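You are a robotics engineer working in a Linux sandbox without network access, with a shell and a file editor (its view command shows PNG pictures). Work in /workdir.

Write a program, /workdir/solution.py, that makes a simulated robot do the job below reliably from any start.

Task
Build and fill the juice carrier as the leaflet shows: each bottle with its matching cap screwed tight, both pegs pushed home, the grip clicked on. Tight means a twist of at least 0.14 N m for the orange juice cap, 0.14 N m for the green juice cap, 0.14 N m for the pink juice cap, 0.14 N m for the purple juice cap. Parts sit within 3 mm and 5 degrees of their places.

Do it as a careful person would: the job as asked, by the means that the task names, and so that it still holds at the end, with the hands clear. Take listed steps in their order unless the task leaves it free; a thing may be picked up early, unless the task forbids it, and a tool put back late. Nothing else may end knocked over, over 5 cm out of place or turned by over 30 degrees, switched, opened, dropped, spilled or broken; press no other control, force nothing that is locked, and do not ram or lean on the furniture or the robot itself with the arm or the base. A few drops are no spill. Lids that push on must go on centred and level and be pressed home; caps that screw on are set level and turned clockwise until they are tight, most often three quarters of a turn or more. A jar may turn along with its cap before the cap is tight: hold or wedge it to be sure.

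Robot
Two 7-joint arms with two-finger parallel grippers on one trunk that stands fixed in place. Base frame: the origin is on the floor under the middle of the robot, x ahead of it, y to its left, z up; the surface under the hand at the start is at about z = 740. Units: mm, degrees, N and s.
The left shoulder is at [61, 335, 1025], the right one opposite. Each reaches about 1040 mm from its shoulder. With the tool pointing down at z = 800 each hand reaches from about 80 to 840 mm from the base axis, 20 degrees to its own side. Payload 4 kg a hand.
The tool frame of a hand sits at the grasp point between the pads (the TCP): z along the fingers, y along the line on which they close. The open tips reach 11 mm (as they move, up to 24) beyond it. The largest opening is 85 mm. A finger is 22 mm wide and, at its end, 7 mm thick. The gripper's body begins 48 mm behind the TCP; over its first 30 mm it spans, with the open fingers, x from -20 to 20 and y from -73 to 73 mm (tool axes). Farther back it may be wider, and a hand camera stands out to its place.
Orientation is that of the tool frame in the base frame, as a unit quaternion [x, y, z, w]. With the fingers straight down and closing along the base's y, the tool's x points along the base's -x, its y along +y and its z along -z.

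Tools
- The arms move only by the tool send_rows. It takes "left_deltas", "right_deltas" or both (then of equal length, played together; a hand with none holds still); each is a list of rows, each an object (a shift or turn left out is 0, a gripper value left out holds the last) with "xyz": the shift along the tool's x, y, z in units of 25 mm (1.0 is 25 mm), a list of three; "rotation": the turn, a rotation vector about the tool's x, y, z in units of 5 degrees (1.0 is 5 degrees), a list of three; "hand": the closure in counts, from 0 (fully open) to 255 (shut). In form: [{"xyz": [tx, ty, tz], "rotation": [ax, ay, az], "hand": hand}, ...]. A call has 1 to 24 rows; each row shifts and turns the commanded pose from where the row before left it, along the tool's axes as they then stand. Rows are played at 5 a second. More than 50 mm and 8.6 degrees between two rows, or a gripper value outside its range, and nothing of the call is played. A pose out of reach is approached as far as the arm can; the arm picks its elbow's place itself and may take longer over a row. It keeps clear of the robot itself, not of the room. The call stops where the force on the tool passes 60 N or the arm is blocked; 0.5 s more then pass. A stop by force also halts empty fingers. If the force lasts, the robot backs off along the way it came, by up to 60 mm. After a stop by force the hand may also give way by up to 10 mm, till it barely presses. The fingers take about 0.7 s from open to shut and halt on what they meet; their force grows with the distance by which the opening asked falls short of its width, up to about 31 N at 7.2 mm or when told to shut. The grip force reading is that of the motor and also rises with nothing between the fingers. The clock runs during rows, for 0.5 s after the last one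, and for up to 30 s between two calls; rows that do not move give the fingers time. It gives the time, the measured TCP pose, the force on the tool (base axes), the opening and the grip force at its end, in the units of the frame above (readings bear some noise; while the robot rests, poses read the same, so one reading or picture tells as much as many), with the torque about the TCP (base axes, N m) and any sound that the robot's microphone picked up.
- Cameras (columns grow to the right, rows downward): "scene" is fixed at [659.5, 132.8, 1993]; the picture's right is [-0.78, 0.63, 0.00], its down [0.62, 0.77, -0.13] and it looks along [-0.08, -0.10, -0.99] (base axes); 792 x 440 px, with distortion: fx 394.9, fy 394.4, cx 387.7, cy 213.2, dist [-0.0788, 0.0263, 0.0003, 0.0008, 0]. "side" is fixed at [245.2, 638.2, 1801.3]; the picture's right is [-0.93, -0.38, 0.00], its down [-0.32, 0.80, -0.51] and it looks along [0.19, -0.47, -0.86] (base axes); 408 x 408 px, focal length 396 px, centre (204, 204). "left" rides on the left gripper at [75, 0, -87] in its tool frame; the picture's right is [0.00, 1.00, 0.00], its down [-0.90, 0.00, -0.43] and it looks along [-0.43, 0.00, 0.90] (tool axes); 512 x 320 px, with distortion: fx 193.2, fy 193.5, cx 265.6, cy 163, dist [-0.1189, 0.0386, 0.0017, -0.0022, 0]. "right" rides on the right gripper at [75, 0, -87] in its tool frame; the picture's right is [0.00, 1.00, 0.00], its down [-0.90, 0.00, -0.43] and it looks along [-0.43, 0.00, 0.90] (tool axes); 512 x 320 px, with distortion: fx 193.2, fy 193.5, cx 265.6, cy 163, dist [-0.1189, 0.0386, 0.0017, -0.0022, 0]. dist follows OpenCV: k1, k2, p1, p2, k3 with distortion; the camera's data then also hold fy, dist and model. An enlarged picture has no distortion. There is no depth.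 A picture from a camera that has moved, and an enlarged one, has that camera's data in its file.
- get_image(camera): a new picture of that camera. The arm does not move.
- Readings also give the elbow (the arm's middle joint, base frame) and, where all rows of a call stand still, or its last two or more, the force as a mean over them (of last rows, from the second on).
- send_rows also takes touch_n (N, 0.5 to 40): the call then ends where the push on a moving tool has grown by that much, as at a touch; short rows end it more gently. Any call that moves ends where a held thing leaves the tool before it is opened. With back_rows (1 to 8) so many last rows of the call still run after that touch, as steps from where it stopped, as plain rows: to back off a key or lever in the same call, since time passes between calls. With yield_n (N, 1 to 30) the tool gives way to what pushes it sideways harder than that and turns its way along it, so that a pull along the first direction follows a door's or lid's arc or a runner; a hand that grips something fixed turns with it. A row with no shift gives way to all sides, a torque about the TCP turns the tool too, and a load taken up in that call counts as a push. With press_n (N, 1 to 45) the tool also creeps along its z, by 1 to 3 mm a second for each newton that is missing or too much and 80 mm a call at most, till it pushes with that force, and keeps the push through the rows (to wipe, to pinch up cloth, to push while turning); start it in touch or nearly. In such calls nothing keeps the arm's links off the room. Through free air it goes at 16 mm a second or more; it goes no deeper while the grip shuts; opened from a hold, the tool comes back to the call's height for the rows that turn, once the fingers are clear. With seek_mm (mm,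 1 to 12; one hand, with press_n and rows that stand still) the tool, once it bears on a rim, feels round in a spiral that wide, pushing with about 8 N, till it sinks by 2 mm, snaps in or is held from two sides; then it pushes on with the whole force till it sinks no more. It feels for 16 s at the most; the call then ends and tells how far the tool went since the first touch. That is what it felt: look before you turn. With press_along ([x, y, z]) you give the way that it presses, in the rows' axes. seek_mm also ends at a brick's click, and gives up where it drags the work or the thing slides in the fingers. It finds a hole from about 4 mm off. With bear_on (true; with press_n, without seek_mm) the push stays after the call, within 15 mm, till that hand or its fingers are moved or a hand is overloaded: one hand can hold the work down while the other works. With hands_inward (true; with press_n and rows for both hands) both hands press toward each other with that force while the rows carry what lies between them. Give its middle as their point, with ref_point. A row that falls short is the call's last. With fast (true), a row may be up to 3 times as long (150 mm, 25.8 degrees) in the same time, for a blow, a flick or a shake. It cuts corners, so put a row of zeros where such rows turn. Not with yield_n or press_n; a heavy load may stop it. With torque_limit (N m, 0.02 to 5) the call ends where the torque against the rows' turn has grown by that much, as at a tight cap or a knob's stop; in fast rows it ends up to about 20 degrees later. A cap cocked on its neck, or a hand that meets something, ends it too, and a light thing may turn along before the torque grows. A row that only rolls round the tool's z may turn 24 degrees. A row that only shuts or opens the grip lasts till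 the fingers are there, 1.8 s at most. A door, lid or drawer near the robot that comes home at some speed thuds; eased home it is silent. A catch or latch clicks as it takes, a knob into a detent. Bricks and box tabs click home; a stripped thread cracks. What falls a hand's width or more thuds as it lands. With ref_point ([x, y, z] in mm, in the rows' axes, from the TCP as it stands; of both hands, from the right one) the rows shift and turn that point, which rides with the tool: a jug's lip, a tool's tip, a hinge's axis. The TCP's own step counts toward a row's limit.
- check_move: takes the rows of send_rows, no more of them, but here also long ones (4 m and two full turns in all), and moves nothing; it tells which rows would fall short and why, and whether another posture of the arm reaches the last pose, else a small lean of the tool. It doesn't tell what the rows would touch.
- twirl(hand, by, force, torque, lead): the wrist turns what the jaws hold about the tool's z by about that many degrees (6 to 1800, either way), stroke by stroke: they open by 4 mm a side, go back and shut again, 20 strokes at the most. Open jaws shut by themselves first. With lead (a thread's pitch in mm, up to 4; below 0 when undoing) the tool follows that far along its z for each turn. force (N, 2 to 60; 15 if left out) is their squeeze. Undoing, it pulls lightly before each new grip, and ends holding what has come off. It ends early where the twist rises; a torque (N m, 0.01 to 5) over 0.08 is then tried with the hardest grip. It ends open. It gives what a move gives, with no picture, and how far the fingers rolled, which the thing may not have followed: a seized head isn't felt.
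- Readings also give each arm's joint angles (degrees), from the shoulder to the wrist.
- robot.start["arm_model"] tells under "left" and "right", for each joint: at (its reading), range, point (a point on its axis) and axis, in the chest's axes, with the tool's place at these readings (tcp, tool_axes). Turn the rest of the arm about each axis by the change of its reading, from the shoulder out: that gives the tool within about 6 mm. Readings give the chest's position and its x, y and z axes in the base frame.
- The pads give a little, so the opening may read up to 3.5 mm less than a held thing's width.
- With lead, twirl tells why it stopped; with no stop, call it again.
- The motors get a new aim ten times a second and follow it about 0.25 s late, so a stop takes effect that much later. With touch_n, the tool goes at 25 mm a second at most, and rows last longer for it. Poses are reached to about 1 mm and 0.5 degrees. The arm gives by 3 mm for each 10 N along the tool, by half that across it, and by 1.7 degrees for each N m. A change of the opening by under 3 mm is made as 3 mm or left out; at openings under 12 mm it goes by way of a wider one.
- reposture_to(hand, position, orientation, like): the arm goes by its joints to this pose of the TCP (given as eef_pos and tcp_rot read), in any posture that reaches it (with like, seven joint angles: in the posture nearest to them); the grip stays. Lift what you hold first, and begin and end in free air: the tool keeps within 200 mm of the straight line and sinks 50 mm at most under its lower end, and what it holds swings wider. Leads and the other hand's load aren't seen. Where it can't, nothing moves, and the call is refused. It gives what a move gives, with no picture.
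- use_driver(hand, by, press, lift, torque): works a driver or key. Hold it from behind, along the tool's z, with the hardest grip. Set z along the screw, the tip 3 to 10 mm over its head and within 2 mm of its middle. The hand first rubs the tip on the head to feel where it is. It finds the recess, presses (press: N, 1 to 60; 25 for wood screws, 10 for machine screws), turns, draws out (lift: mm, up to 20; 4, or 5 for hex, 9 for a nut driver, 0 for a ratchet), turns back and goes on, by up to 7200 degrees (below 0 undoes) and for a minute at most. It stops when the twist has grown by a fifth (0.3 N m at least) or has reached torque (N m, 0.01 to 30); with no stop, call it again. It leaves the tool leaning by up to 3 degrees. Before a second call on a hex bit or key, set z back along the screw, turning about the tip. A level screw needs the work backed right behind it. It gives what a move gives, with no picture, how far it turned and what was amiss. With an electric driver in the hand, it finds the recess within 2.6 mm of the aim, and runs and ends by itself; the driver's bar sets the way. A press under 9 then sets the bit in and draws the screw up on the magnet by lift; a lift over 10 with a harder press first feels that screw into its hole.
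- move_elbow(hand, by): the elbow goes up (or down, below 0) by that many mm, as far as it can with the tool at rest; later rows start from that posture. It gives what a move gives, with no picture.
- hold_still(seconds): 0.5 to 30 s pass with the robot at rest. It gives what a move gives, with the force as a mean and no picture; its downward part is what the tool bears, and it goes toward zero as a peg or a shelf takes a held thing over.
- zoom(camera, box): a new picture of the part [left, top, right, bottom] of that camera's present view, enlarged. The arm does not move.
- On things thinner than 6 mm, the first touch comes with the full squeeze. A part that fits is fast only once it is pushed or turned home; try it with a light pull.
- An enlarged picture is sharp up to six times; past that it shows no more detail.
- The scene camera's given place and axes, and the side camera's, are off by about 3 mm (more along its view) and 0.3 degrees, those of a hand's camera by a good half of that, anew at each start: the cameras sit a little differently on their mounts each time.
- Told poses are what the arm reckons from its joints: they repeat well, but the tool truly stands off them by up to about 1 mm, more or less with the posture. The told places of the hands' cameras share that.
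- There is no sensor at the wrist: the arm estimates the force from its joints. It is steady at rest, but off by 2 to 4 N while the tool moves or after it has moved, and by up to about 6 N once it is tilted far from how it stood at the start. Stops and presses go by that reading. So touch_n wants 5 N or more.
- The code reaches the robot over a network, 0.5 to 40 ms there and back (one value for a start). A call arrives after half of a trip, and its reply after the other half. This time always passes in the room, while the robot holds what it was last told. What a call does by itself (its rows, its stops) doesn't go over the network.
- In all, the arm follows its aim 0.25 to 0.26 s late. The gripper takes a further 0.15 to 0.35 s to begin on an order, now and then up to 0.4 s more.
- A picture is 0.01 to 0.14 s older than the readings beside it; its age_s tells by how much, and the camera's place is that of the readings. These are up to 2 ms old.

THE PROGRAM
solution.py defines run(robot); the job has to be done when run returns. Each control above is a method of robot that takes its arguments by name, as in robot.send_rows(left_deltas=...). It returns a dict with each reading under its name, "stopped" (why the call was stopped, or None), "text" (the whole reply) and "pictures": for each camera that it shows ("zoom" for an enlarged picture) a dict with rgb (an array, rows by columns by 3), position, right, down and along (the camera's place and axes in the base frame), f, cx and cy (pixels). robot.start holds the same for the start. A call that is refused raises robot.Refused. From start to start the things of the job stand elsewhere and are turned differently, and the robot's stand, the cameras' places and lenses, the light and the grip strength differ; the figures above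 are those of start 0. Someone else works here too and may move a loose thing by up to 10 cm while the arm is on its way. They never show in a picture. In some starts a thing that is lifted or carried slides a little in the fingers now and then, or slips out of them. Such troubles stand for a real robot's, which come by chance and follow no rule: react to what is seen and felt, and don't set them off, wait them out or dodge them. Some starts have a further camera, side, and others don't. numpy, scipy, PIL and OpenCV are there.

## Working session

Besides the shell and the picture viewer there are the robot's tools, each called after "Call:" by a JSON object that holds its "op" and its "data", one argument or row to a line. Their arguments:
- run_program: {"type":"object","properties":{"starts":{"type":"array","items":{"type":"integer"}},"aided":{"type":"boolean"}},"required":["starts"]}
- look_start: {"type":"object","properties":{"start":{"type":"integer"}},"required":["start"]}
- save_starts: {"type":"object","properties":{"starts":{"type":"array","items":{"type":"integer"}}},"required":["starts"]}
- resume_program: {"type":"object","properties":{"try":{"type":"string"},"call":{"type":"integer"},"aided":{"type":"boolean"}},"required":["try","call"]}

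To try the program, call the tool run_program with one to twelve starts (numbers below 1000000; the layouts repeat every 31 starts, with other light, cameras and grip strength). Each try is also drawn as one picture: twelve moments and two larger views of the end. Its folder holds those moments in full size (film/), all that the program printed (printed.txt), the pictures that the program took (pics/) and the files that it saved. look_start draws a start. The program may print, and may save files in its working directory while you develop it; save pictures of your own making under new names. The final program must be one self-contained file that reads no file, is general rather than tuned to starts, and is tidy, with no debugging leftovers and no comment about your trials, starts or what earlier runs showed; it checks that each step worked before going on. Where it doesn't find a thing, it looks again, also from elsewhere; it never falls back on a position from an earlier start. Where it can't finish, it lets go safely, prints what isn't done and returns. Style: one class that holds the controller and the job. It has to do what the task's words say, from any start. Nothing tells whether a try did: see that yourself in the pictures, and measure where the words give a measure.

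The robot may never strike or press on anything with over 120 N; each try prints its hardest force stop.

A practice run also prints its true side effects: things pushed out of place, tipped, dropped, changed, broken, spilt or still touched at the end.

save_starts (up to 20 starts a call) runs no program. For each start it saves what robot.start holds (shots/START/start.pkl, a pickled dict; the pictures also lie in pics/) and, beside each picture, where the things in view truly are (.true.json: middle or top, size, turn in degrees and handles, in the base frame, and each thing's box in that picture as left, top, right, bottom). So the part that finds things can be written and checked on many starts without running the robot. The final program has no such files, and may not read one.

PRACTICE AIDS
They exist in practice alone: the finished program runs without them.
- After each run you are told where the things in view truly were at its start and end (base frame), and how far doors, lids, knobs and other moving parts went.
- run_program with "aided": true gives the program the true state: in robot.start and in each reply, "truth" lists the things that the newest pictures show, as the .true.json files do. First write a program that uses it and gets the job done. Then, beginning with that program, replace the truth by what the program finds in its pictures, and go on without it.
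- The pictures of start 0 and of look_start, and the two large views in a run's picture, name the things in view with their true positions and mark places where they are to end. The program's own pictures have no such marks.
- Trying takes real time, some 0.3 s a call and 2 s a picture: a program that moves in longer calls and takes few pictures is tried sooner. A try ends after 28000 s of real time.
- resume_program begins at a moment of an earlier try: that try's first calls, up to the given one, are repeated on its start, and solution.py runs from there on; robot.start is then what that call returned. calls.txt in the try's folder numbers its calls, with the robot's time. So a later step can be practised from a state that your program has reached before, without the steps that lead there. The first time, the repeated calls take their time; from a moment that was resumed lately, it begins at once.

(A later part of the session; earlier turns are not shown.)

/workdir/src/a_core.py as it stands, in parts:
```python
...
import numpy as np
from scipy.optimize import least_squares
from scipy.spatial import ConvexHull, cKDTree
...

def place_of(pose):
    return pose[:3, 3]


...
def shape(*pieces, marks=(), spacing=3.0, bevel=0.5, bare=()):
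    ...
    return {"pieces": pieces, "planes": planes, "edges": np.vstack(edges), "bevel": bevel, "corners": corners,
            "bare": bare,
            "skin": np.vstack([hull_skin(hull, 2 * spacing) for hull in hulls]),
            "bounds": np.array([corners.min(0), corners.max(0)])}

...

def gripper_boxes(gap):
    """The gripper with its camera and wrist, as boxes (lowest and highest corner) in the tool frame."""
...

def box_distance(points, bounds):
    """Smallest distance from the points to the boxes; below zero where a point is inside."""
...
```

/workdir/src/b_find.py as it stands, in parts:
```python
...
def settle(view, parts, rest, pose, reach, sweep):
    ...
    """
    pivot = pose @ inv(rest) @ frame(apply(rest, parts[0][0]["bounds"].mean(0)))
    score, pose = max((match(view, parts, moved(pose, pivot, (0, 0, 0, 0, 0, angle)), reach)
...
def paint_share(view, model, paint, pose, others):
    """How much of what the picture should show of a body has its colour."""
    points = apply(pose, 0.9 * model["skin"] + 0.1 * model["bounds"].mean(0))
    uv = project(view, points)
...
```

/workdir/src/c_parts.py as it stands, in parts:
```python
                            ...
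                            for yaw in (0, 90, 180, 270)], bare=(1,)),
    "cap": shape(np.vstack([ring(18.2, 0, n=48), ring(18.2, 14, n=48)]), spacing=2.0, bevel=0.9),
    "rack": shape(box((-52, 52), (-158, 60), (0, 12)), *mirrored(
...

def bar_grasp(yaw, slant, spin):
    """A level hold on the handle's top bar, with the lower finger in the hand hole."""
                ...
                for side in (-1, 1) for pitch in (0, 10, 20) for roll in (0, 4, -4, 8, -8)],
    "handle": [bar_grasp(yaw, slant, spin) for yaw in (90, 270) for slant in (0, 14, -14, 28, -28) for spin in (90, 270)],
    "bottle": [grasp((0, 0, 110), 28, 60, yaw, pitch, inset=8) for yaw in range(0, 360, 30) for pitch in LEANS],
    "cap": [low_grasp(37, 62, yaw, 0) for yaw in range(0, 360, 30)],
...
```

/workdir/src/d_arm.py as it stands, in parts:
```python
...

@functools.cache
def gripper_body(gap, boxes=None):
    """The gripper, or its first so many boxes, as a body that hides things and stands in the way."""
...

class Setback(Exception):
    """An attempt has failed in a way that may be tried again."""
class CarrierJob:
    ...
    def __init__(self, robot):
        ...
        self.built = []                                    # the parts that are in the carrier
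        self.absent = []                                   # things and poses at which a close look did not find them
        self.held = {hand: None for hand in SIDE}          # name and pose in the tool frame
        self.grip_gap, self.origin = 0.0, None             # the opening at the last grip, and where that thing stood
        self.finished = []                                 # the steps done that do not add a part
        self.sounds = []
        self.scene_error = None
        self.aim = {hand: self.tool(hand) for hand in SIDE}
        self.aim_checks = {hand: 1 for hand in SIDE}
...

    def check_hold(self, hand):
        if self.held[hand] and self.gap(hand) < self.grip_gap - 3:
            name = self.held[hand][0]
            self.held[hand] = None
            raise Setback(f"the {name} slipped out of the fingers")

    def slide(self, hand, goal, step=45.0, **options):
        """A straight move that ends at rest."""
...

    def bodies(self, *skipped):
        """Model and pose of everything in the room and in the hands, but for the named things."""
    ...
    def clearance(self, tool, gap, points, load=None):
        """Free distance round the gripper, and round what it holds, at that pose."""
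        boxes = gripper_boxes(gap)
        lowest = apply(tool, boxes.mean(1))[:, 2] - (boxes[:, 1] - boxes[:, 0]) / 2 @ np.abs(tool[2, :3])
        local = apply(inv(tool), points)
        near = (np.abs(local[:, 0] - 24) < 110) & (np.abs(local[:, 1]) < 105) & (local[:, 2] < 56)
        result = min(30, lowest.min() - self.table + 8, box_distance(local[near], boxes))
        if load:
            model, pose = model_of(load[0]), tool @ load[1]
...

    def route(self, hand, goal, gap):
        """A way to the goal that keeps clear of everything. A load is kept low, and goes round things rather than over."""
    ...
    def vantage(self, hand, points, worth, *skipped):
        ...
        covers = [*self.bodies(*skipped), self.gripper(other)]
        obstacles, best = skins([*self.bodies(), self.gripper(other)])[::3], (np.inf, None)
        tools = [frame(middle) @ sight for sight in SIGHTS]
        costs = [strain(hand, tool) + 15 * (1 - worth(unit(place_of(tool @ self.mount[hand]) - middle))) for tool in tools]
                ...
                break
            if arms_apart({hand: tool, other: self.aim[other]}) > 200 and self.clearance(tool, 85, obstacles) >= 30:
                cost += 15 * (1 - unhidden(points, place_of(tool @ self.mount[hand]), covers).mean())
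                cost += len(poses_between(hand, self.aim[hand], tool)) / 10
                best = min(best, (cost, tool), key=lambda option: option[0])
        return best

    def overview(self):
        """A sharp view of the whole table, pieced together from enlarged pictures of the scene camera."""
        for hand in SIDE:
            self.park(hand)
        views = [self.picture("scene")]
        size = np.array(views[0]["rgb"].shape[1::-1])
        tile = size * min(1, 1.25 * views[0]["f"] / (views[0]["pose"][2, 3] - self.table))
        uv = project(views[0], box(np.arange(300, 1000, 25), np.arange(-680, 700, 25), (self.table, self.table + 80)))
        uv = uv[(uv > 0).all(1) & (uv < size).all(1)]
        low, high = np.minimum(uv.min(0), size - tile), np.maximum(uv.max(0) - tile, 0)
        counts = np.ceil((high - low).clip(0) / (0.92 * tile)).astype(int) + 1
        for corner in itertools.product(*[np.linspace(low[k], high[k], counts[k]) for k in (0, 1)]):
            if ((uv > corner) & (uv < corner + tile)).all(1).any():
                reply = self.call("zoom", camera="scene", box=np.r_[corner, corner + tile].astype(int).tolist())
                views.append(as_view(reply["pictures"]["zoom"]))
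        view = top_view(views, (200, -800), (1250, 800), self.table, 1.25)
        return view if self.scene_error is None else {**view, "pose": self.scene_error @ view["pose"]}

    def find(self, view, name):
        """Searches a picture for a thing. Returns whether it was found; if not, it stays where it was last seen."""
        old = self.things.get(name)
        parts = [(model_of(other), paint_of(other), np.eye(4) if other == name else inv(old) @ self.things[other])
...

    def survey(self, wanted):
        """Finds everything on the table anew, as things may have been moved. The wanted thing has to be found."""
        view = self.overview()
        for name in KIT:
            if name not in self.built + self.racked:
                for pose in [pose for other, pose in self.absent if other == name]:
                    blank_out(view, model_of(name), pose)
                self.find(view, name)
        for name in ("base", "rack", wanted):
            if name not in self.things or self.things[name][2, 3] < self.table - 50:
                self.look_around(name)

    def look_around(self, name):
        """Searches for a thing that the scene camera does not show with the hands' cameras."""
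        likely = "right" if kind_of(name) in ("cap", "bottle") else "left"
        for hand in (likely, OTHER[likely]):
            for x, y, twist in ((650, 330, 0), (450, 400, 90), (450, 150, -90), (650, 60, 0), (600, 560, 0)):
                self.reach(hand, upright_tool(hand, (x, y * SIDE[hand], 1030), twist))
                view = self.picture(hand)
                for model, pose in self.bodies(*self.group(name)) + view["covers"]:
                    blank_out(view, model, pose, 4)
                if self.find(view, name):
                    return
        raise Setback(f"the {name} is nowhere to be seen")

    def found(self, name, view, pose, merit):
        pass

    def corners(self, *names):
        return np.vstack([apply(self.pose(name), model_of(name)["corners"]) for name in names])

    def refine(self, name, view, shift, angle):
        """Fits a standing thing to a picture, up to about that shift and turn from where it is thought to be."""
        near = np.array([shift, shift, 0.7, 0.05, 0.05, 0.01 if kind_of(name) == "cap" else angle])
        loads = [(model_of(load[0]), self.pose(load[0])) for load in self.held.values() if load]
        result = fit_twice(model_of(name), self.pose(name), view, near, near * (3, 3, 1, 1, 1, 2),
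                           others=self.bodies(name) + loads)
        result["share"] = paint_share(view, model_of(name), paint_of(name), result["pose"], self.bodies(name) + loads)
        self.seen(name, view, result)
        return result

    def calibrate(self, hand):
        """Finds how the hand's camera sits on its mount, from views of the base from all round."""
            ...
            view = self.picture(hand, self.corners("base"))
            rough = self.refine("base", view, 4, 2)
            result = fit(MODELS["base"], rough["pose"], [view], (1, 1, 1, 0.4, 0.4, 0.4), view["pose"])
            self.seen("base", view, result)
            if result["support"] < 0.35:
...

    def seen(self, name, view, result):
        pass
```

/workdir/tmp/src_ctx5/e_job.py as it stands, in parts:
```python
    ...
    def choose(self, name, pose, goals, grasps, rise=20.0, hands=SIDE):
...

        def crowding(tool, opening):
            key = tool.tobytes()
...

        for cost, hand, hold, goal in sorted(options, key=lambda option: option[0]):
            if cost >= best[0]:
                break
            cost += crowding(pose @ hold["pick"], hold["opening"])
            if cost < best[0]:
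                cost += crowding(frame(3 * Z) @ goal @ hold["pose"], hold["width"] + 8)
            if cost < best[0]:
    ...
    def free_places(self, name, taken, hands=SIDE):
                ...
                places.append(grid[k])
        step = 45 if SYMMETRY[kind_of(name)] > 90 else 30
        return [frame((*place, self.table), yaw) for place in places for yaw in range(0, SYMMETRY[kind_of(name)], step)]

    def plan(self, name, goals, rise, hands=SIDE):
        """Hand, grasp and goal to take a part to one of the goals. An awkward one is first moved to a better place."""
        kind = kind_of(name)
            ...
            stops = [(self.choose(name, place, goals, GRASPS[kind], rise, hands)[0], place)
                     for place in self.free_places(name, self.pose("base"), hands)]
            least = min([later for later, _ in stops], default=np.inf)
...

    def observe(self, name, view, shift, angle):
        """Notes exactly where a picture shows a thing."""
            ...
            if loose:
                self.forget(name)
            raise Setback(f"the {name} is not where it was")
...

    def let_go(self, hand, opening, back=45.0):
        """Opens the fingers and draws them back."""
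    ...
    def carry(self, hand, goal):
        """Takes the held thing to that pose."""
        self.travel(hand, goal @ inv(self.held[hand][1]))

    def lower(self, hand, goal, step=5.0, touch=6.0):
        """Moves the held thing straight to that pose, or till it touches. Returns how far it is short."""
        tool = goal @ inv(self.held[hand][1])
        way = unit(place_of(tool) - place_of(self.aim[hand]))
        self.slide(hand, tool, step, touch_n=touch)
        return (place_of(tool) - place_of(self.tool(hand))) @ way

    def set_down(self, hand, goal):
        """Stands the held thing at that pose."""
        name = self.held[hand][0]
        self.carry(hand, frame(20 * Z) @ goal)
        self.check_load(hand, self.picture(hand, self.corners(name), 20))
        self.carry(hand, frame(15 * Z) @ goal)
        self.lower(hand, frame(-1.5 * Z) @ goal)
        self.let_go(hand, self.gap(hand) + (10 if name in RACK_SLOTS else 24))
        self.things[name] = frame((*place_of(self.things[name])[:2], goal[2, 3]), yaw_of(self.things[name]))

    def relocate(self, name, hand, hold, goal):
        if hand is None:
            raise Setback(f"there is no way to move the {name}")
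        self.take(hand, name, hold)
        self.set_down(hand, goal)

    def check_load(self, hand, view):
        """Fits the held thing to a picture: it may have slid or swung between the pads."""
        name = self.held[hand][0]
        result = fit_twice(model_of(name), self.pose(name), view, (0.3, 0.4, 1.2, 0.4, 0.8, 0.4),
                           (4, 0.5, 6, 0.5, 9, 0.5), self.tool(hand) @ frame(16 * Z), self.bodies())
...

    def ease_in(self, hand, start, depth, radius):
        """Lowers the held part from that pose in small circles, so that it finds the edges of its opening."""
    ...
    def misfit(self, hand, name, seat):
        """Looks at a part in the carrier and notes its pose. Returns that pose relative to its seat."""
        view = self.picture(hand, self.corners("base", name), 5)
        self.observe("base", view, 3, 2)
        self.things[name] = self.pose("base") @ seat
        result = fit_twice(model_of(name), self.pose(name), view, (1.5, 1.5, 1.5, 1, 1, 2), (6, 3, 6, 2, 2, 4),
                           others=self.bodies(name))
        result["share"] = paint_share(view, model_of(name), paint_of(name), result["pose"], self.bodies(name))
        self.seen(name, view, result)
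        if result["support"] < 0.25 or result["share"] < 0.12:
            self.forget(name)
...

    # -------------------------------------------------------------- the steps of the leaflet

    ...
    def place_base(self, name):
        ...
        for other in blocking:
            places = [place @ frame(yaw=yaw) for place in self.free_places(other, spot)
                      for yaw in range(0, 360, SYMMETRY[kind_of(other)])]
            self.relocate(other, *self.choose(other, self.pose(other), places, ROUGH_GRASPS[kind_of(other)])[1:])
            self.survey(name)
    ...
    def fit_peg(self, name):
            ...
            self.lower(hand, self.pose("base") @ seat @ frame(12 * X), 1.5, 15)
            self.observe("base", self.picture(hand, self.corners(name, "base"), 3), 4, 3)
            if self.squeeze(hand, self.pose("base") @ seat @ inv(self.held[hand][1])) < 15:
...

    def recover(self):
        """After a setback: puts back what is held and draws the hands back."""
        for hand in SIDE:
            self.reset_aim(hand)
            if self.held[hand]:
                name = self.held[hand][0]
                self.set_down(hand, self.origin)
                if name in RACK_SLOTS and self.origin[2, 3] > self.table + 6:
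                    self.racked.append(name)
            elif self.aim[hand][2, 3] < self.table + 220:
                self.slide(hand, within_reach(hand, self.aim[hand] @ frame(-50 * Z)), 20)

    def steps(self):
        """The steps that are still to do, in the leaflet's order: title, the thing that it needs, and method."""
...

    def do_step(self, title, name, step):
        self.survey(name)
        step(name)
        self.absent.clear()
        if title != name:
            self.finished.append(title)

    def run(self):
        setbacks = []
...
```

View /workdir/tmp/a.png

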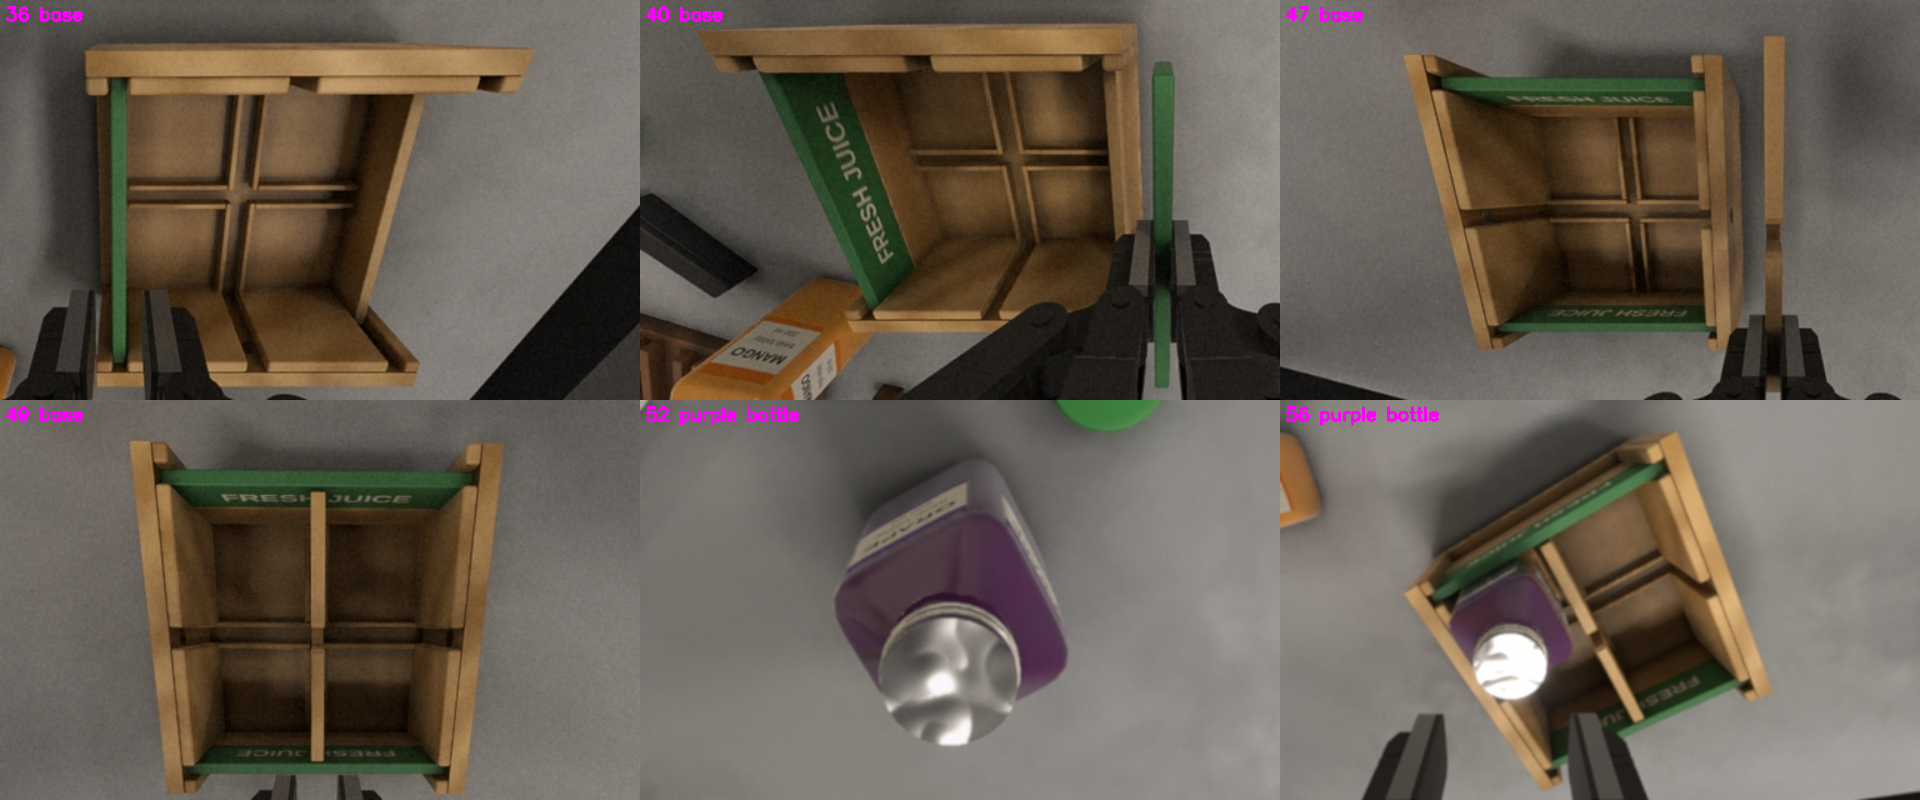

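```bash
cd /workdir; cat > t16.py <<'EOF'
import pickle,glob,numpy as np,cv2,geo
from solution import *
import solution as S
np.set_printoptions(precision=2,suppress=True,linewidth=200)
def revive(v):
    w=as_view({k:x for k,x in v.items() if k not in ('pose','grippers')}); w['pose']=v['pose']
    w['covers']=[(gripper_body(*a),t) for a,t in v.get('grippers',[])]
    return w
def load(f):
    d=pickle.load(open(f,'rb')); v=d['view'] if 'view' in d else d['views'][0]
    w=revive(v)
    hand=min(SIDE,key=lambda h:norm(place_of(d['tools'][h])-place_of(w['pose'])))
    w['covers']=w['covers'] or [(gripper_body(round(d['gaps'][hand]),16),d['tools'][hand])]
    return d,w,hand
EOF
python3 - <<'EOF'
from t16 import *
ims=[]
for run,k in (('033_start0',40),('033_start0',49),('033_start5',49)):
    d,v,h=load(f'runs/{run}/f{k:03d}.pkl')
    if 'green slat 1' not in d['things']: continue
    P=d['things']['green slat 1']; side=np.sign(apply(inv(P),place_of(v['pose']))[1])
    x,z=np.meshgrid(np.arange(-63,63,0.125),np.arange(30,0,-0.125))
    pts=np.dstack([-side*x,0*x+3*side,z]); im=sample(v['rgb'],project(v,apply(P,pts))).copy()
    for t in range(-60,61,10): cv2.line(im,(int((t+63)*8),0),(int((t+63)*8),20 if t else 60),(255,255,0),1)
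    ims.append(im)
geo.save('tmp/a.png',np.vstack(ims))
EOF
```

```text
(no output)
```

View /workdir/tmp/a.png

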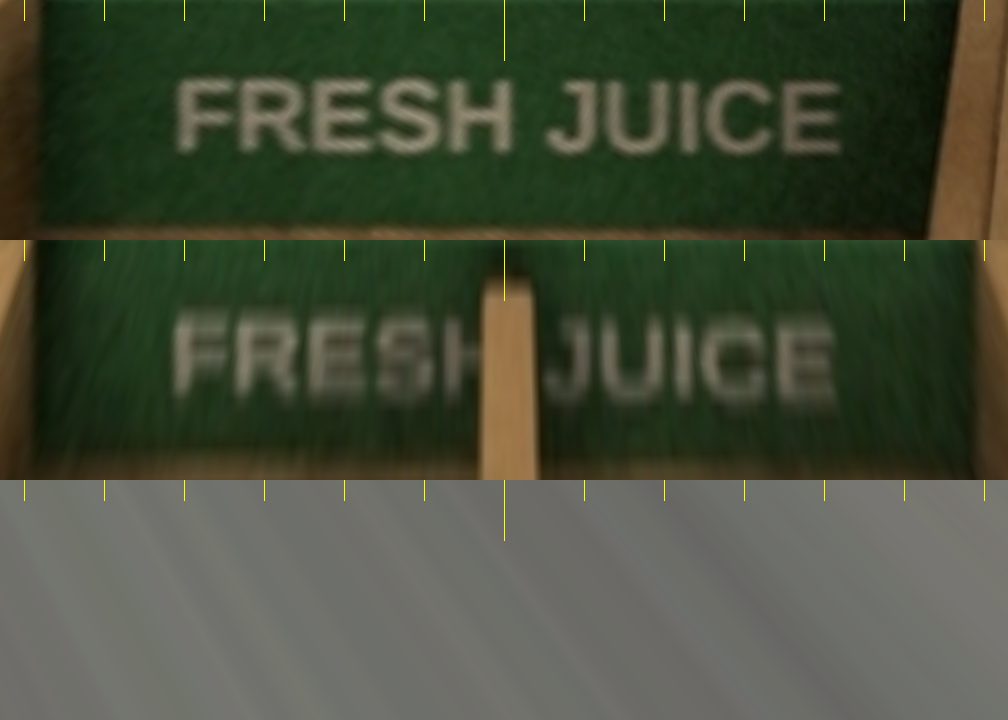

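```bash
cd /workdir; cat > tmp/e1.py <<'EOF'
from ed import *
A,B,C,D,E='src/a_core.py','src/b_find.py','src/c_parts.py','src/d_arm.py','src/e_job.py'
sub(A,"def place_of(pose):",'''def swing(a, b):
    """The shortest turn that takes direction a to direction b."""
    return turn(unit(np.cross(a, b)) * np.degrees(np.arctan2(norm(np.cross(a, b)), np.dot(a, b))))


def about(point, pose):
    return frame(point) @ pose @ frame(np.negative(point))


def place_of(pose):''')
sub(A,'''"bare": bare,
            "skin": np.vstack([hull_skin(hull, 2 * spacing) for hull in hulls]),
            "bounds": np.array([corners.min(0), corners.max(0)])}''','''"bare": bare,
            "skin": np.vstack([hull_skin(hull, 2 * spacing) for hull in hulls]),
            "bounds": np.array([corners.min(0), corners.max(0)]), "middle": (corners.min(0) + corners.max(0)) / 2}''')
sub(A,"def box_distance(",'''def lowest_point(tool, gap):
    boxes = gripper_boxes(gap)
    return (apply(tool, boxes.mean(1))[:, 2] - (boxes[:, 1] - boxes[:, 0]) / 2 @ np.abs(tool[2, :3])).min()


def box_distance(''')
sub(A,"def gripper_boxes","@functools.cache\ndef gripper_boxes")
sub(B,'parts[0][0]["bounds"].mean(0)','parts[0][0]["middle"]')
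sub(B,'0.1 * model["bounds"].mean(0)','0.1 * model["middle"]')
open(B,'a').write('''

def colour_cloud(views, paint, grid, others):
    """For each point of the grid, how far the pictures speak for (1) or against (-2) a thing of that colour there."""
    cloud, points = np.zeros(grid.shape[:3]), grid.reshape(-1, *grid.shape[2:])
    for view in views:
        eye, size = place_of(view["pose"]), view["rgb"].shape[1::-1]
        known = skins([*others, *view["covers"]])
        uv = project(view, known).round().astype(int)
        inside = (uv >= 0).all(1) & (uv < size).all(1) & ((known - eye) @ view["pose"][:3, 2] > 20)
        depth = np.full(size[::-1], 1e4, np.float32)
        np.minimum.at(depth, tuple(uv[inside].T[::-1]), norm(known[inside] - eye, axis=1))
        depth = cv2.erode(depth, np.ones((int(7 * view["f"] / norm(points.mean((0, 1)) - eye)) | 1,) * 2))
        uv = project(view, points)
        shown = (uv > 0).all(2) & (uv < size).all(2) & (norm(points - eye, axis=2) < sample(depth, uv) + 5)
        found = paint_map(view, paint)
        worth = sample(found * (0.15 + 0.85 * view["vacant"]) - 2 * (1 - found), uv)
        cloud += np.where(shown, worth, -0.1).reshape(cloud.shape) / len(views)
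    return cloud


def cloud_poses(model, cloud, grid):
    """Different poses in which the model fills the cloud's brightest part, the best first."""
    rng, count, step = np.random.default_rng(0), 240, grid[1, 0, 0, 0] - grid[0, 0, 0, 0]
    points = skins([(shape(piece), np.eye(4)) for k, piece in enumerate(model["pieces"]) if k not in model["bare"]])
    points = points[rng.permutation(len(points))[:160]] - model["middle"]
    radius = norm(points, axis=1).max()
    bright = gaussian_filter(cloud.clip(0), 1.5).ravel() ** 4 + 1e-12
    places = grid.reshape(-1, 3)[rng.choice(cloud.size, count, p=bright / bright.sum())]
    square = Rotation.create_group("O")[rng.integers(24, size=count)]
    turns = (Rotation.from_rotvec(np.outer(rng.uniform(0, 2 * np.pi, count), Z)) * square).as_matrix()
    for blur, stride in ((3, 0.5), (2, 0.3), (1.2, 0.15), (0.7, 0.06), (0.5, 0.03)):
        table = gaussian_filter(cloud, blur)
        for _ in range(5):
            scale = stride * np.r_[0, rng.uniform(0.1, 1, 15)][:, None]
            spins = rng.standard_normal((count, 16, 3)) * scale * rng.choice((0.1, 1), (count, 16, 3))
            tried = Rotation.from_rotvec(spins.reshape(-1, 3)).as_matrix().reshape(count, 16, 3, 3) @ turns[:, None]
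            spots = places[:, None] + radius / 2 * scale * rng.standard_normal((count, 16, 3))
            index = (points @ tried.swapaxes(2, 3) + spots[:, :, None] - grid[0, 0, 0]) / step
            scores = map_coordinates(table, np.moveaxis(index, -1, 0), order=1, cval=-1).mean(2) - 0.002 * spots[..., 2]
            best = np.arange(count), scores.argmax(1)
            turns, places = tried[best], spots[best]
    poses, outline = [], np.vstack([model["corners"], model["edges"][::5, 0]])
    for k in np.argsort(-scores[best]):
        pose = frame(places[k])
        pose[:3, :3] = turns[k]
        pose = pose @ frame(-model["middle"])
        if all(cKDTree(model["edges"][:, 0]).query(apply(inv(other) @ pose, outline))[0].max() > 2.6 for other in poses):
            poses.append(pose)
        if len(poses) == 14:
            break
    return poses


def locate(model, paint, views, spot, others, table):
    """Fits a body that lies in any way near the spot to pictures from several sides."""
    radius = norm(model["bounds"][1] - model["middle"])
    step = (radius + 50) / 36
    axes = [spot[k] + step * np.arange(-36, 37) for k in (0, 1)] + [np.arange(table - 3 * step, table + radius + 140, step)]
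    grid = np.stack(np.meshgrid(*axes, indexing="ij"), -1)
    cloud = np.where(grid[..., 2] > table - step, colour_cloud(views, paint, grid, others), -1)
    others = [(body, pose) for body, pose in others if norm(apply(pose, body["skin"]) - spot, axis=1).min() < 300]
    results = []
    for pose in cloud_poses(model, cloud, grid):
        for shift in (2.5, 1):
            result = fit(model, pose, views, [shift] * 3 + [min(8, 90 * shift / radius)] * 3,
                         pose @ frame(model["middle"]), others)
            pose = result["pose"]
        result["share"] = np.mean([paint_share(view, model, paint, pose, others) for view in views])
        if apply(pose, model["corners"])[:, 2].min() > table - 4:
            results.append(result)
    return max(results, key=lambda result: (result["support"] - 0.4) * result["count"] * result["share"], default=None)


def at_rest(model, pose, table):
    """The pose laid flat on the table, if it is so but for the error of measuring."""
    normals = ConvexHull(apply(pose, model["corners"])).equations[:, :3]
    flat = about(apply(pose, model["middle"]), swing(normals[normals[:, 2].argmin()], -Z)) @ pose
    flat = frame((table - apply(flat, model["corners"])[:, 2].min()) * Z) @ flat
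    return flat if norm(apply(flat - pose, model["corners"]), axis=1).max() < 3.5 else pose


def reads_upright(views, pose):
    """Whether the print on a green slat is the right way up: the gap between its words is then right of the middle."""
    sights = [unit(apply(inv(pose), place_of(view["pose"])))[1] for view in views]
    view, side = views[np.abs(sights).argmax()], np.sign(max(sights, key=abs))
    left, right = [sample(view["tones"], project(view, apply(pose, box(xs, (3 * side,), (14.5, 15.5))))[None])[..., 0].mean()
                   for xs in (side * np.arange(2.5, 8), -side * np.arange(2.5, 8))]
    return left > right
''')
sub(A,"from scipy.optimize","from scipy.ndimage import gaussian_filter, map_coordinates\nfrom scipy.optimize")
sub(C,'''    "cap": shape(np.vstack([ring(18.2, 0, n=48), ring(18.2, 14, n=48)]), spacing=2.0, bevel=0.9),''',
'''    "cap": shape(np.vstack([ring(18.2, 0, n=48), ring(18.2, 14, n=48)]), marks=[ring(15.2, 0, n=48)[::-1]],
                 spacing=2.0, bevel=0.9),''')
between(C,"def bar_grasp","LEANS =",'''def bar_grasp(yaw, slant, spin, back):
    """A level hold on the handle's top bar, with the lower finger in the hand hole."""
    pose = frame(175 * Z, yaw + slant) @ turn(90 * Y) @ turn(spin * Z) @ frame(-back * Z)
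    return {"pose": pose, "pick": pose, "width": 20, "opening": 30, "slack": 3, "cost": (slant / 18) ** 2 + back - 14}


''')
between(C,'    "handle": [bar_grasp','    "bottle": [grasp','''    "handle": [bar_grasp(yaw, slant, spin, back) for yaw in (90, 270) for spin in (90, 270)
               for slant, back in ((0, 14), (14, 14), (-14, 14), (28, 14), (-28, 14), (0, 20))],
''')
open(C,'a').write('''
# Lines on which a fallen part can be pinched: a point, the direction, the width, and the least depth of the pads past it.
PINCH_LINES = {
    "slat": [((x, 0, 15), Z, 30, 1.5) for x in (-40, 40)] + [((x, 0, z), Y, 6, 1.5) for x in (-40, 0, 40) for z in (8, 22)],
    "divider": [((x, 0, 30), Z, 60, 1.5) for x in (-25, 25)] + [((x, 0, z), Y, 6, 1.5) for x in (-43, 43) for z in (8, 52)],
    "bottle": [((0, 0, 55), Y, 47, 8)],
    "cap": [((0, 0, 7), Y, 37, 1.5)],
    "peg": [((0, 0, 7.9), Y, 16, -2.5)],
    "grip": [((0, 0, 10), X, 76, -2.5), ((0, 0, 12), Y, 18, 1.5)],
}

# The turns that leave a part looking the same, and those onto a side on which it can be laid on its way up.
SAME_TURNS = {"slat": [180 * X], "peg": [90 * X, 180 * X, 270 * X], "bottle": [90 * Z],
              "cap": [yaw * Z for yaw in range(15, 180, 15)]}
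SIDE_TURNS = {"slat": [90 * X, -90 * X], "divider": [90 * X, -90 * X], "grip": [90 * X, -90 * X], "cap": [90 * Y, -90 * Y]}


def same_poses(name, pose):
    turns = [] if name.startswith("green slat") else SAME_TURNS.get(kind_of(name), [])
    return [pose, *[pose @ about(model_of(name)["middle"], turn(rotvec)) for rotvec in turns]]


@functools.cache
def pinches(kind):
    """Holds from all sides, for a part that has fallen."""
    holds = []
    for (point, axis, width, least), pitch, yaw, inset, aside in itertools.product(
            PINCH_LINES[kind], range(0, 360, 15), (0, 180), (-2.5, 1.5, 3.5, 8, 14), (0, 7.5, -7.5)):
        tip = gripper_boxes(width)[0, 1, 2]
        pose = frame(point) @ swing(Y, axis) @ turn(pitch * Y) @ frame((0, 0, inset - tip), yaw) @ frame(aside * X)
        if inset >= least and box_distance(apply(inv(pose), MODELS[kind]["skin"][::2]), gripper_boxes(width + 6)) > 2:
            holds.append({"pose": pose, "pick": pose, "width": width, "opening": min(85, width + 24), "slack": 4,
                          "cost": abs(aside) / 8 + max(0, 8 - inset) / 3})
    return holds
''')

# ---- arm
sub(D,'''        self.absent = []                                   # things and poses at which a close look did not find them
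''','''        self.astray = {}                                   # parts that may have fallen, with where they last were
''')
sub(D,'''        self.grip_gap, self.origin = 0.0, None             # the opening at the last grip, and where that thing stood
''','''        self.grip_gap = {hand: 0.0 for hand in SIDE}       # the opening at the last grip
        self.origin = None                                 # where the held thing stood
''')
sub(D,"        self.scene_error = None\n","        self.scene_error, self.tiles, self.top = None, {}, None\n")
between(D,"    def check_hold","    def slide(",'''    def check_hold(self, hand):
        if self.held[hand] and self.gap(hand) < self.grip_gap[hand] - 3:
            name = self.held[hand][0]
            self.lose(name)
            raise Setback(f"the {name} slipped out of the fingers")

''')
sub(D,"    def bodies(self",'''    def lose(self, name):
        """Notes that a thing is no longer known to be where it was."""
        if name != "base":
            self.astray[name] = self.pose(name)
        self.things.pop(name, None)
        self.built = [other for other in self.built if other != name]
        self.held = {hand: None if load and load[0] == name else load for hand, load in self.held.items()}

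    def bodies(self''')
between(D,"        boxes = gripper_boxes(gap)\n        lowest =","        if load:",'''        local = apply(inv(tool), points)
        near = (np.abs(local[:, 0] - 24) < 110) & (np.abs(local[:, 1]) < 105) & (local[:, 2] < 56)
        result = min(30, lowest_point(tool, gap) - self.table + 8, box_distance(local[near], gripper_boxes(gap)))
''')
sub(D,"    def route(self",'''    def crowding(self, tool, width, opening, points):
        """The cost of coming to that pose with the fingers so far open, and of closing them to the width."""
        free = min(self.clearance(tool @ frame(-back * Z), opening, points) for back in (0, 20, 45, 85))
        return np.inf if free < 0.5 or lowest_point(tool, width) < self.table - 0.5 else 6 * max(0, 1 - free / 8) ** 2

    def route(self''')
sub(D,'''        obstacles, best = skins([*self.bodies(), self.gripper(other)])[::3], (np.inf, None)
''','''        swept = [(self.gripper(other)[0], self.tool(other) @ frame(yaw=yaw)) for yaw in range(0, 360, 60)]
        obstacles, best = skins([*self.bodies(), *swept])[::3], (np.inf, None)
''')
sub(D,"other: self.aim[other]}) > 200","other: self.aim[other]}) > 230")
sub(D,'''best = min(best, (cost, tool), key=lambda option: option[0])
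        return best''','''best = min(best, (cost, tool), key=lambda option: option[0])
        return best[1]''')
between(D,"    def overview(self)","    def find(self",'''    def overview(self):
        """A sharp view of the whole table, pieced together from enlarged pictures of the scene camera."""
        for hand in sorted(SIDE, key=lambda hand: -SIDE[hand] * self.aim[hand][1, 3]):
            self.park(hand)
        whole = self.picture("scene")
        size = np.array(whole["rgb"].shape[1::-1])
        tile = size * min(1, 1.25 * whole["f"] / (whole["pose"][2, 3] - self.table))
        uv = project(whole, box(np.arange(300, 1000, 25), np.arange(-680, 700, 25), (self.table, self.table + 80)))
        uv = uv[(uv > 0).all(1) & (uv < size).all(1)]
        low, high = np.minimum(uv.min(0), size - tile), np.maximum(uv.max(0) - tile, 0)
        counts = np.ceil((high - low).clip(0) / (0.92 * tile)).astype(int) + 1
        for corner in itertools.product(*[np.linspace(low[k], high[k], counts[k]) for k in (0, 1)]):
            inside = ((uv > corner) & (uv < corner + tile)).all(1)
            left, top, right, bottom = corners = np.r_[corner, corner + tile].astype(int).tolist()
            tones = whole["tones"][top:bottom, left:right]
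            if inside.any() and (corner not in self.tiles or norm(tones - self.tiles[corner][0], axis=2).max() > 0.2):
                self.tiles[corner] = tones, as_view(self.call("zoom", camera="scene", box=corners)["pictures"]["zoom"])
        view = top_view([whole, *[view for _, view in self.tiles.values()]], (200, -800), (1250, 800), self.table, 1.25)
        return view if self.scene_error is None else {**view, "pose": self.scene_error @ view["pose"]}

''')
between(D,"    def survey(self","    def look_around",'''    def survey(self, wanted):
        """Finds everything on the table anew, as things may have been moved. The wanted thing has to be found."""
        view = self.overview()
        changed = norm(view["tones"] - (self.top or view)["tones"], axis=2) > 0.2
        self.top = view
        for name in KIT:
            if name not in (*self.built, *self.racked, *self.astray):
                self.find(view, name)
        for name in ("base", "rack", *self.astray, wanted):
            if name not in self.things or self.things[name][2, 3] < self.table - 50:
                if not (name in self.astray and self.hunt(name, view, changed) or self.find(view, name)):
                    self.look_around(name)
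                self.astray.pop(name, None)

    def hunt(self, name, top, changed):
        """Searches for a part that may have fallen, however it lies. Returns whether it was found."""
        model, paint = model_of(name), paint_of(name)
        radius = norm(model["bounds"][1] - model["middle"])
        mass = cv2.GaussianBlur(paint_map(top, paint) * (top["vacant"] + changed), (0, 0), radius / 4)
        spots = []
        while len(spots) < 3 and mass.max() > 0.08:
            peak = cv2.minMaxLoc(mass)[3]
            cv2.circle(mass, peak, int(radius + 30), 0, -1)
            spots.append(point_under(top, peak, self.table + 20))
        spots.insert(1, np.r_[apply(self.astray[name], model["middle"])[:2], self.table + 40])
        for spot in spots:
            views = self.views_round(spot, radius + 45)
            for view, other in itertools.product(views, self.things):
                if paint_of(other) == paint:
                    blank_out(view, model_of(other), self.things[other])
            result = len(views) > 1 and locate(model, paint, views, spot, self.bodies(), self.table)
            self.hunted(name, views, spot, result)
            if result and result["support"] > 0.5 and result["share"] > 0.35:
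                pose = at_rest(model, result["pose"], self.table)
                if name.startswith("green slat") and not reads_upright(views, pose):
                    pose = pose @ about(model["middle"], turn(180 * X))
                self.things[name] = max(same_poses(name, pose), key=lambda pose: pose[2, 2])
                return True
        return False

    def hunted(self, name, views, spot, result):
        pass

    def views_round(self, spot, radius):
        """Pictures of a place from three sides, by the hand that is nearer to it."""
        hand, views = "left" if spot[1] > 0 else "right", []
        self.park(OTHER[hand])
        for _ in range(3):
            rays = [unit(place_of(view["pose"]) - spot) for view in views]
            tool = self.vantage(hand, spot + ring(radius / 2, 10), lambda ray: min([1, *norm(ray - rays, axis=1)] if rays else ray[2:]))
            if tool is not None:
                self.reach(hand, tool)
                views.append(self.picture(hand, spot[None], radius))
        return views

''')
between(D,"    def refine(self","    def calibrate",'''    def refine(self, name, views, shift, angle):
        """Fits a standing thing to pictures, up to about that shift and turn from where it is thought to be."""
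        model, near = model_of(name), np.array([shift, shift, 0.7, 0.05, 0.05, angle])
        result = fit_twice(model, self.pose(name), views, near, near * (3, 3, 1, 1, 1, 2),
                           frame(apply(self.pose(name), model["middle"])), self.bodies(name))
        result["share"] = paint_share(views[0], model, paint_of(name), result["pose"], self.bodies(name))
        self.seen(name, views, result)
        return result

''')
sub(D,'self.refine("base", view, 4, 2)','self.refine("base", [view], 4, 2)')
sub(D,'self.seen("base", view, result)','self.seen("base", [view], result)')
sub(D,"def seen(self, name, view, result)","def seen(self, name, views, result)")

# ---- job
between(E,"        def crowding(tool, opening)","        for cost, hand, hold, goal in sorted",'''        def crowding(tool, width, opening):
            key = tool.tobytes()
            if key not in known:
                known[key] = self.crowding(tool, width, opening, points)
            return known[key]

''')
sub(E,'crowding(pose @ hold["pick"], hold["opening"])','crowding(pose @ hold["pick"], hold["width"], hold["opening"])')
sub(E,'@ hold["pose"], hold["width"] + 8)','@ hold["pose"], hold["width"], min(85, hold["width"] + 8))')
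between(E,"        step = 45 if SYMMETRY","\n    def plan(",'''        return [frame((*place, self.table), yaw) for place in places for yaw in range(0, 360, 30)]
''')
sub(E,'''                     for place in self.free_places(name, self.pose("base"), hands)]''','''                     for place in self.free_places(name, self.pose("base"), hands) if yaw_of(place) % 360 < SYMMETRY[kind] - 1]''')
between(E,'''            places = [place @ frame(yaw=yaw) for place in self.free_places(other, spot)''',"            self.relocate(other",'''            places = self.free_places(other, spot)
''')
between(E,"    def observe(self","    def let_go",'''    def observe(self, name, views, shift, angle):
        """Notes exactly where pictures show a thing."""
        result = self.refine(name, views, shift, angle)
        loose = name not in ("base", *self.racked, *self.built)
        if result["count"] < 30 and not loose:
            return
        if result["support"] < 0.3 or (loose and result["share"] < 0.25):
            if loose:
                self.lose(name)
            raise Setback(f"the {name} is not where it was")
        self.note(name, result["pose"])

    def inspect(self, hand, name, tool, shift=4.0, angle=4.0):
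        """Looks at a thing from that pose of the hand."""
        self.reach(hand, tool)
        self.observe(name, [self.picture(hand, self.corners(name), 20)], shift, angle)

    def grip(self, hand, name, hold):
        """Goes in with the open fingers and shuts them on a thing."""
        tool = self.pose(name) @ hold["pick"]
        tool = frame(max(0, self.table + 0.8 - lowest_point(tool, hold["width"])) * Z) @ tool
        self.slide(hand, tool @ frame(-40 * Z), gap=hold["opening"])
        if not self.slide(hand, tool, 10, touch_n=8):
            raise Setback(f"the fingers met something beside the {name}")
        self.set_gap(hand, 0)
        if not -4 < self.gap(hand) - hold["width"] < hold["slack"]:
            self.set_gap(hand, hold["opening"])
            raise Setback(f"the fingers missed the {name}")
        along = place_of(inv(self.pose(name) @ hold["pick"]) @ self.tool(hand)) * (1, 0, 1)
        self.held[hand], self.grip_gap[hand] = (name, frame(-along) @ inv(hold["pose"])), min(self.gap(hand), hold["width"])

    def take(self, hand, name, hold, lift=25.0):
        """Looks at a thing from close by, grips it and lifts it."""
        self.inspect(hand, name, self.pose(name) @ hold["pick"] @ frame(-85 * Z))
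        self.grip(hand, name, hold)
        way = self.pose(name)[:3, 2] if name in self.racked else Z
        self.origin, self.racked = self.things.pop(name), [other for other in self.racked if other != name]
        self.slide(hand, frame(lift * way) @ self.aim[hand], 10)

''')
sub(E,'''        self.travel(hand, goal @ inv(self.held[hand][1]))
''','''        tool = goal @ inv(self.held[hand][1])
        if is_level(tool) != is_level(self.aim[hand]):
            self.prepare(hand, tool)
        self.travel(hand, tool)
''')
between(E,"    def set_down(","    def relocate",'''    def set_down(self, hand, goal):
        """Puts the held thing down at that pose."""
        name = self.held[hand][0]
        self.carry(hand, frame(20 * Z) @ goal)
        self.check_load(hand, [self.picture(hand, self.corners(name), 20)])
        self.carry(hand, frame(15 * Z) @ goal)
        self.lower(hand, frame(-1.5 * Z) @ goal)
        self.let_go(hand, self.gap(hand) + (10 if name in RACK_SLOTS else 24))
        self.things[name] = goal

    def put_aside(self, hand):
        """Stands the held thing on a free place, or else puts it back where it was."""
        (name, held), points = self.held[hand], self.obstacles(self.held[hand][0])
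        places = [] if name in ("base", "handle") else self.free_places(name, self.pose("base"), [hand])
        costs = [strain(hand, place @ inv(held)) for place in places]
        costs = [cost + self.crowding(frame(3 * Z) @ place @ inv(held), self.gap(hand), self.gap(hand), points)
                 if cost < 30 else cost for cost, place in zip(costs, places)]
        self.set_down(hand, [*places, self.origin][np.argmin([*costs, 30])])

''')
between(E,"    def check_load(","    def ease_in",'''    def check_load(self, hand, views):
        """Fits the held thing to pictures: it may have slid or swung between the pads."""
        name, axes = self.held[hand][0], self.tool(hand) @ frame(16 * Z)
        near, far = (0.3, 0.4, 1.2, 0.4, 0.8, 0.4), (4, 0.5, 5, 0.5, 6, 0.5)
        result = fit_twice(model_of(name), self.pose(name), views, near if len(views) == 1 else (2, 0.5, 2, 0.5, 2, 0.5), far,
                           axes, self.bodies(name))
        self.seen(name, views, result)
        self.held[hand] = (name, inv(self.tool(hand)) @ result["pose"])

    def side_view(self, hand, host, *names):
        """A picture of things by that hand's camera, made to agree with what is known of the host's pose."""
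        view, model = self.picture(hand, self.corners(host, *names), 5), model_of(host)
        result = fit(model, self.pose(host), [view], (1.2, 1.2, 1.2, 0.1, 0.1, 0.1),
                     frame(apply(self.pose(host), model["middle"])), self.bodies(host))
        self.seen(host, [view], result)
        return {**view, "pose": self.pose(host) @ inv(result["pose"]) @ view["pose"]} if result["support"] > 0.4 else view

    def line_up(self, hand, hosts, place):
        """Carries the held part to a pose relative to the thing that takes it. Both hands' cameras look at them there."""
        name, other = self.held[hand][0], OTHER[hand]
        self.carry(hand, self.pose(hosts[-1]) @ place)
        points = apply(self.pose(name), model_of(name)["edges"][:, 0])
        post = self.vantage(other, points[::len(points) // 50], lambda ray: abs(ray @ self.aim[hand][:3, 1]), name)
        if post is not None:
            self.prepare(other, post)
            self.travel(other, post, 85)
        for _ in range(3):
            self.carry(hand, self.pose(hosts[-1]) @ place)
            views = [self.picture(hand, self.corners(name, *hosts), 3)]
            for host in hosts:
                self.observe(host, views, 1.5, 1.5)
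            self.check_load(hand, views if post is None else [*views, self.side_view(other, hosts[-1], name)])
            error = inv(self.pose(hosts[-1]) @ place) @ self.pose(name)
            if norm(place_of(error)) < 7 and norm(rotvec_of(error)) < 4:
                return

''')
sub(E,'''        view = self.picture(hand, self.corners("base", name), 5)
        self.observe("base", view, 3, 2)
        self.things[name] = self.pose("base") @ seat
        result = fit_twice(model_of(name), self.pose(name), view, (1.5, 1.5, 1.5, 1, 1, 2), (6, 3, 6, 2, 2, 4),
                           others=self.bodies(name))
        result["share"] = paint_share(view, model_of(name), paint_of(name), result["pose"], self.bodies(name))
        self.seen(name, view, result)
''','''        views = [self.picture(hand, self.corners("base", name), 5)]
        self.observe("base", views, 3, 2)
        self.things[name] = self.pose("base") @ seat
        if norm(place_of(self.aim[OTHER[hand]]) - place_of(self.pose(name))) < 400:
            views.append(self.side_view(OTHER[hand], "base", name))
        result = fit_twice(model_of(name), self.pose(name), views, (1.5, 1.5, 1.5, 1, 1, 2), (6, 3, 6, 2, 2, 4),
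                           others=self.bodies(name))
        result["share"] = paint_share(views[0], model_of(name), paint_of(name), result["pose"], self.bodies(name))
        self.seen(name, views, result)
''')
sub(E,"self.forget(name)","self.lose(name)")
sub(E,'self.observe("base", self.picture(hand, self.corners(name, "base"), 3), 4, 3)','self.observe("base", [self.picture(hand, self.corners(name, "base"), 3)], 4, 3)')
sub(E,"    # -------------------------------------------------------------- the steps of the leaflet",'''    # -------------------------------------------------------------- fallen parts

    def has_fallen(self, name):
        return name in self.things and kind_of(name) in PINCH_LINES and self.pose(name)[2, 2] < 0.994

    def way_to_rest(self, name, rotvecs):
        """Cost, hand, grasp, goal and start of the best way to lay a fallen part down, turned so from upright."""
        options = [(np.inf,)]
        places = self.free_places(name, self.pose("base"))
        for pose, rotvec in itertools.product(same_poses(name, self.pose(name)), rotvecs):
            rest = frame(-apply(turn(rotvec), model_of(name)["corners"])[:, 2].min() * Z) @ turn(rotvec)
            holds = [hold for hold in pinches(kind_of(name)) if (pose @ hold["pose"])[2, 2] < -0.5 > (rest @ hold["pose"])[2, 2]
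                     and min(lowest_point(pose @ hold["pose"], hold["width"]) - self.table,
                             lowest_point(rest @ hold["pose"], hold["width"])) > 0.5]
            options.append((*self.choose(name, pose, [place @ rest for place in places], holds), pose))
        return min(options, key=lambda option: option[0])

    def turn_up(self, name):
        """Stands a fallen part upright: with one hand, or from hand to hand, or else by way of one of its sides."""
        cost, *move = self.way_to_rest(name, [0 * Z])
        if cost > 25:
            holds = [hold for hold in pinches(kind_of(name)) if name in RACK_SLOTS and hold["width"] > 6
                     and (self.pose(name) @ hold["pose"])[2, 2] < -0.6 and partners(name, hold["pose"], hold["width"])]
            _, hand, hold, _ = self.choose(name, self.pose(name), [self.pose(name)], holds)
            if hand:
                self.take(hand, name, hold)
                self.hand_over(hand)
                return self.put_aside(OTHER[hand])
            if self.pose(name)[2, 2] < -0.3 or cost == np.inf:
                cost, *move = self.way_to_rest(name, SIDE_TURNS.get(kind_of(name), []))
        if cost == np.inf:
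            raise Setback(f"there is no way to pick up the {name}")
        self.things[name] = move.pop()
        self.relocate(name, *move)

    def meeting(self, giver):
        """The pose in the air at which the other hand can best take over the held board, and its hold."""
        (name, held), taker = self.held[giver], OTHER[giver]
        points, options = self.obstacles(name)[::2], []
        for hold in partners(name, inv(held), round(self.gap(giver))):
            level = swing(-inv(held)[:3, 2] - hold["pose"][:3, 2], Z) @ frame(-model_of(name)["middle"])
            for x, y, height, yaw in itertools.product((380, 480), (-120, 0, 120), (90, 170, 260), range(0, 360, 20)):
                pose = frame((x, y, self.table + height), yaw) @ level
                tools = {giver: pose @ inv(held), taker: pose @ hold["pose"]}
                cost = sum(strain(hand, tool @ frame(-back * Z)) for hand, tool in tools.items() for back in (0, 85))
                options.append((cost + hold["cost"] + height / 50, tools, pose, hold))
        for cost, tools, pose, hold in sorted(options, key=lambda option: option[0]):
            if cost < np.inf and arms_apart(tools) > 200 and min(
                    self.clearance(tools[giver], 60, points, self.held[giver]), self.clearance(tools[taker], 60, points)) > 25:
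                return pose, hold
        raise Setback(f"there is no room to hand over the {name}")

    def hand_over(self, giver):
        name, taker = self.held[giver][0], OTHER[giver]
        pose, hold = self.meeting(giver)
        self.carry(giver, pose)
        self.prepare(taker, pose @ hold["pose"])
        self.travel(taker, pose @ hold["pose"] @ frame(-85 * Z), 85)
        self.check_load(giver, [self.picture(hand, self.corners(name), 15) for hand in SIDE])
        self.grip(taker, name, hold)
        self.held[giver] = None
        self.set_gap(giver, self.gap(giver) + 16)
        self.slide(giver, self.aim[giver] @ frame(-70 * Z), 20)
        self.park(giver)

    # -------------------------------------------------------------- the steps of the leaflet''')
between(E,"    def recover(self)","    def steps(self)",'''    def recover(self):
        """After a setback: puts down what is held and draws the hands back."""
        for hand in sorted(SIDE, key=lambda hand: self.held[hand] is not None):
            self.reset_aim(hand)
            if self.held[hand]:
                self.park(OTHER[hand])
                self.put_aside(hand)
            elif norm(place_of(self.aim[hand])[:2]) < 760 or self.aim[hand][2, 3] < self.table + 220:
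                self.slide(hand, within_reach(hand, self.aim[hand] @ frame(-50 * Z)), 20)

''')
between(E,"    def do_step(","    def run(self)",'''    def do_step(self, title, name, step):
        self.survey(name)
        for other in KIT:
            for _ in range(3):
                if self.has_fallen(other):
                    self.turn_up(other)
        step(name)
        if title != name:
            self.finished.append(title)

''')
sub(D,"class Setback",'''def partners(name, tool, gap):
    """The holds in which a hand can take over a board from the other one, whose tool has that pose on it."""
    points = skins([(gripper_body(gap + 16), tool)])[::3]
    return [{**hold, "opening": 26} for hold in GRASPS[kind_of(name)] if hold["cost"] < 0.5
            and abs(hold["pose"][:3, 2] @ tool[:3, 2]) < 0.3
            and box_distance(apply(inv(hold["pose"]), points), gripper_boxes(26)) > 8]


class Setback''')
EOF
python3 tmp/e1.py && ./build.sh dev.py x.py && python3 - <<'EOF'
import time
from solution import *
for k in PINCH_LINES:
    t=time.time(); print(k,len(pinches(k)),round(time.time()-t,1))
EOF
```

```text
ok 1.0
slat 3836 2.5
divider 2694 3.9
bottle 216 0.2
cap 576 0.2
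peg 720 0.2
grip 1296 0.7
```

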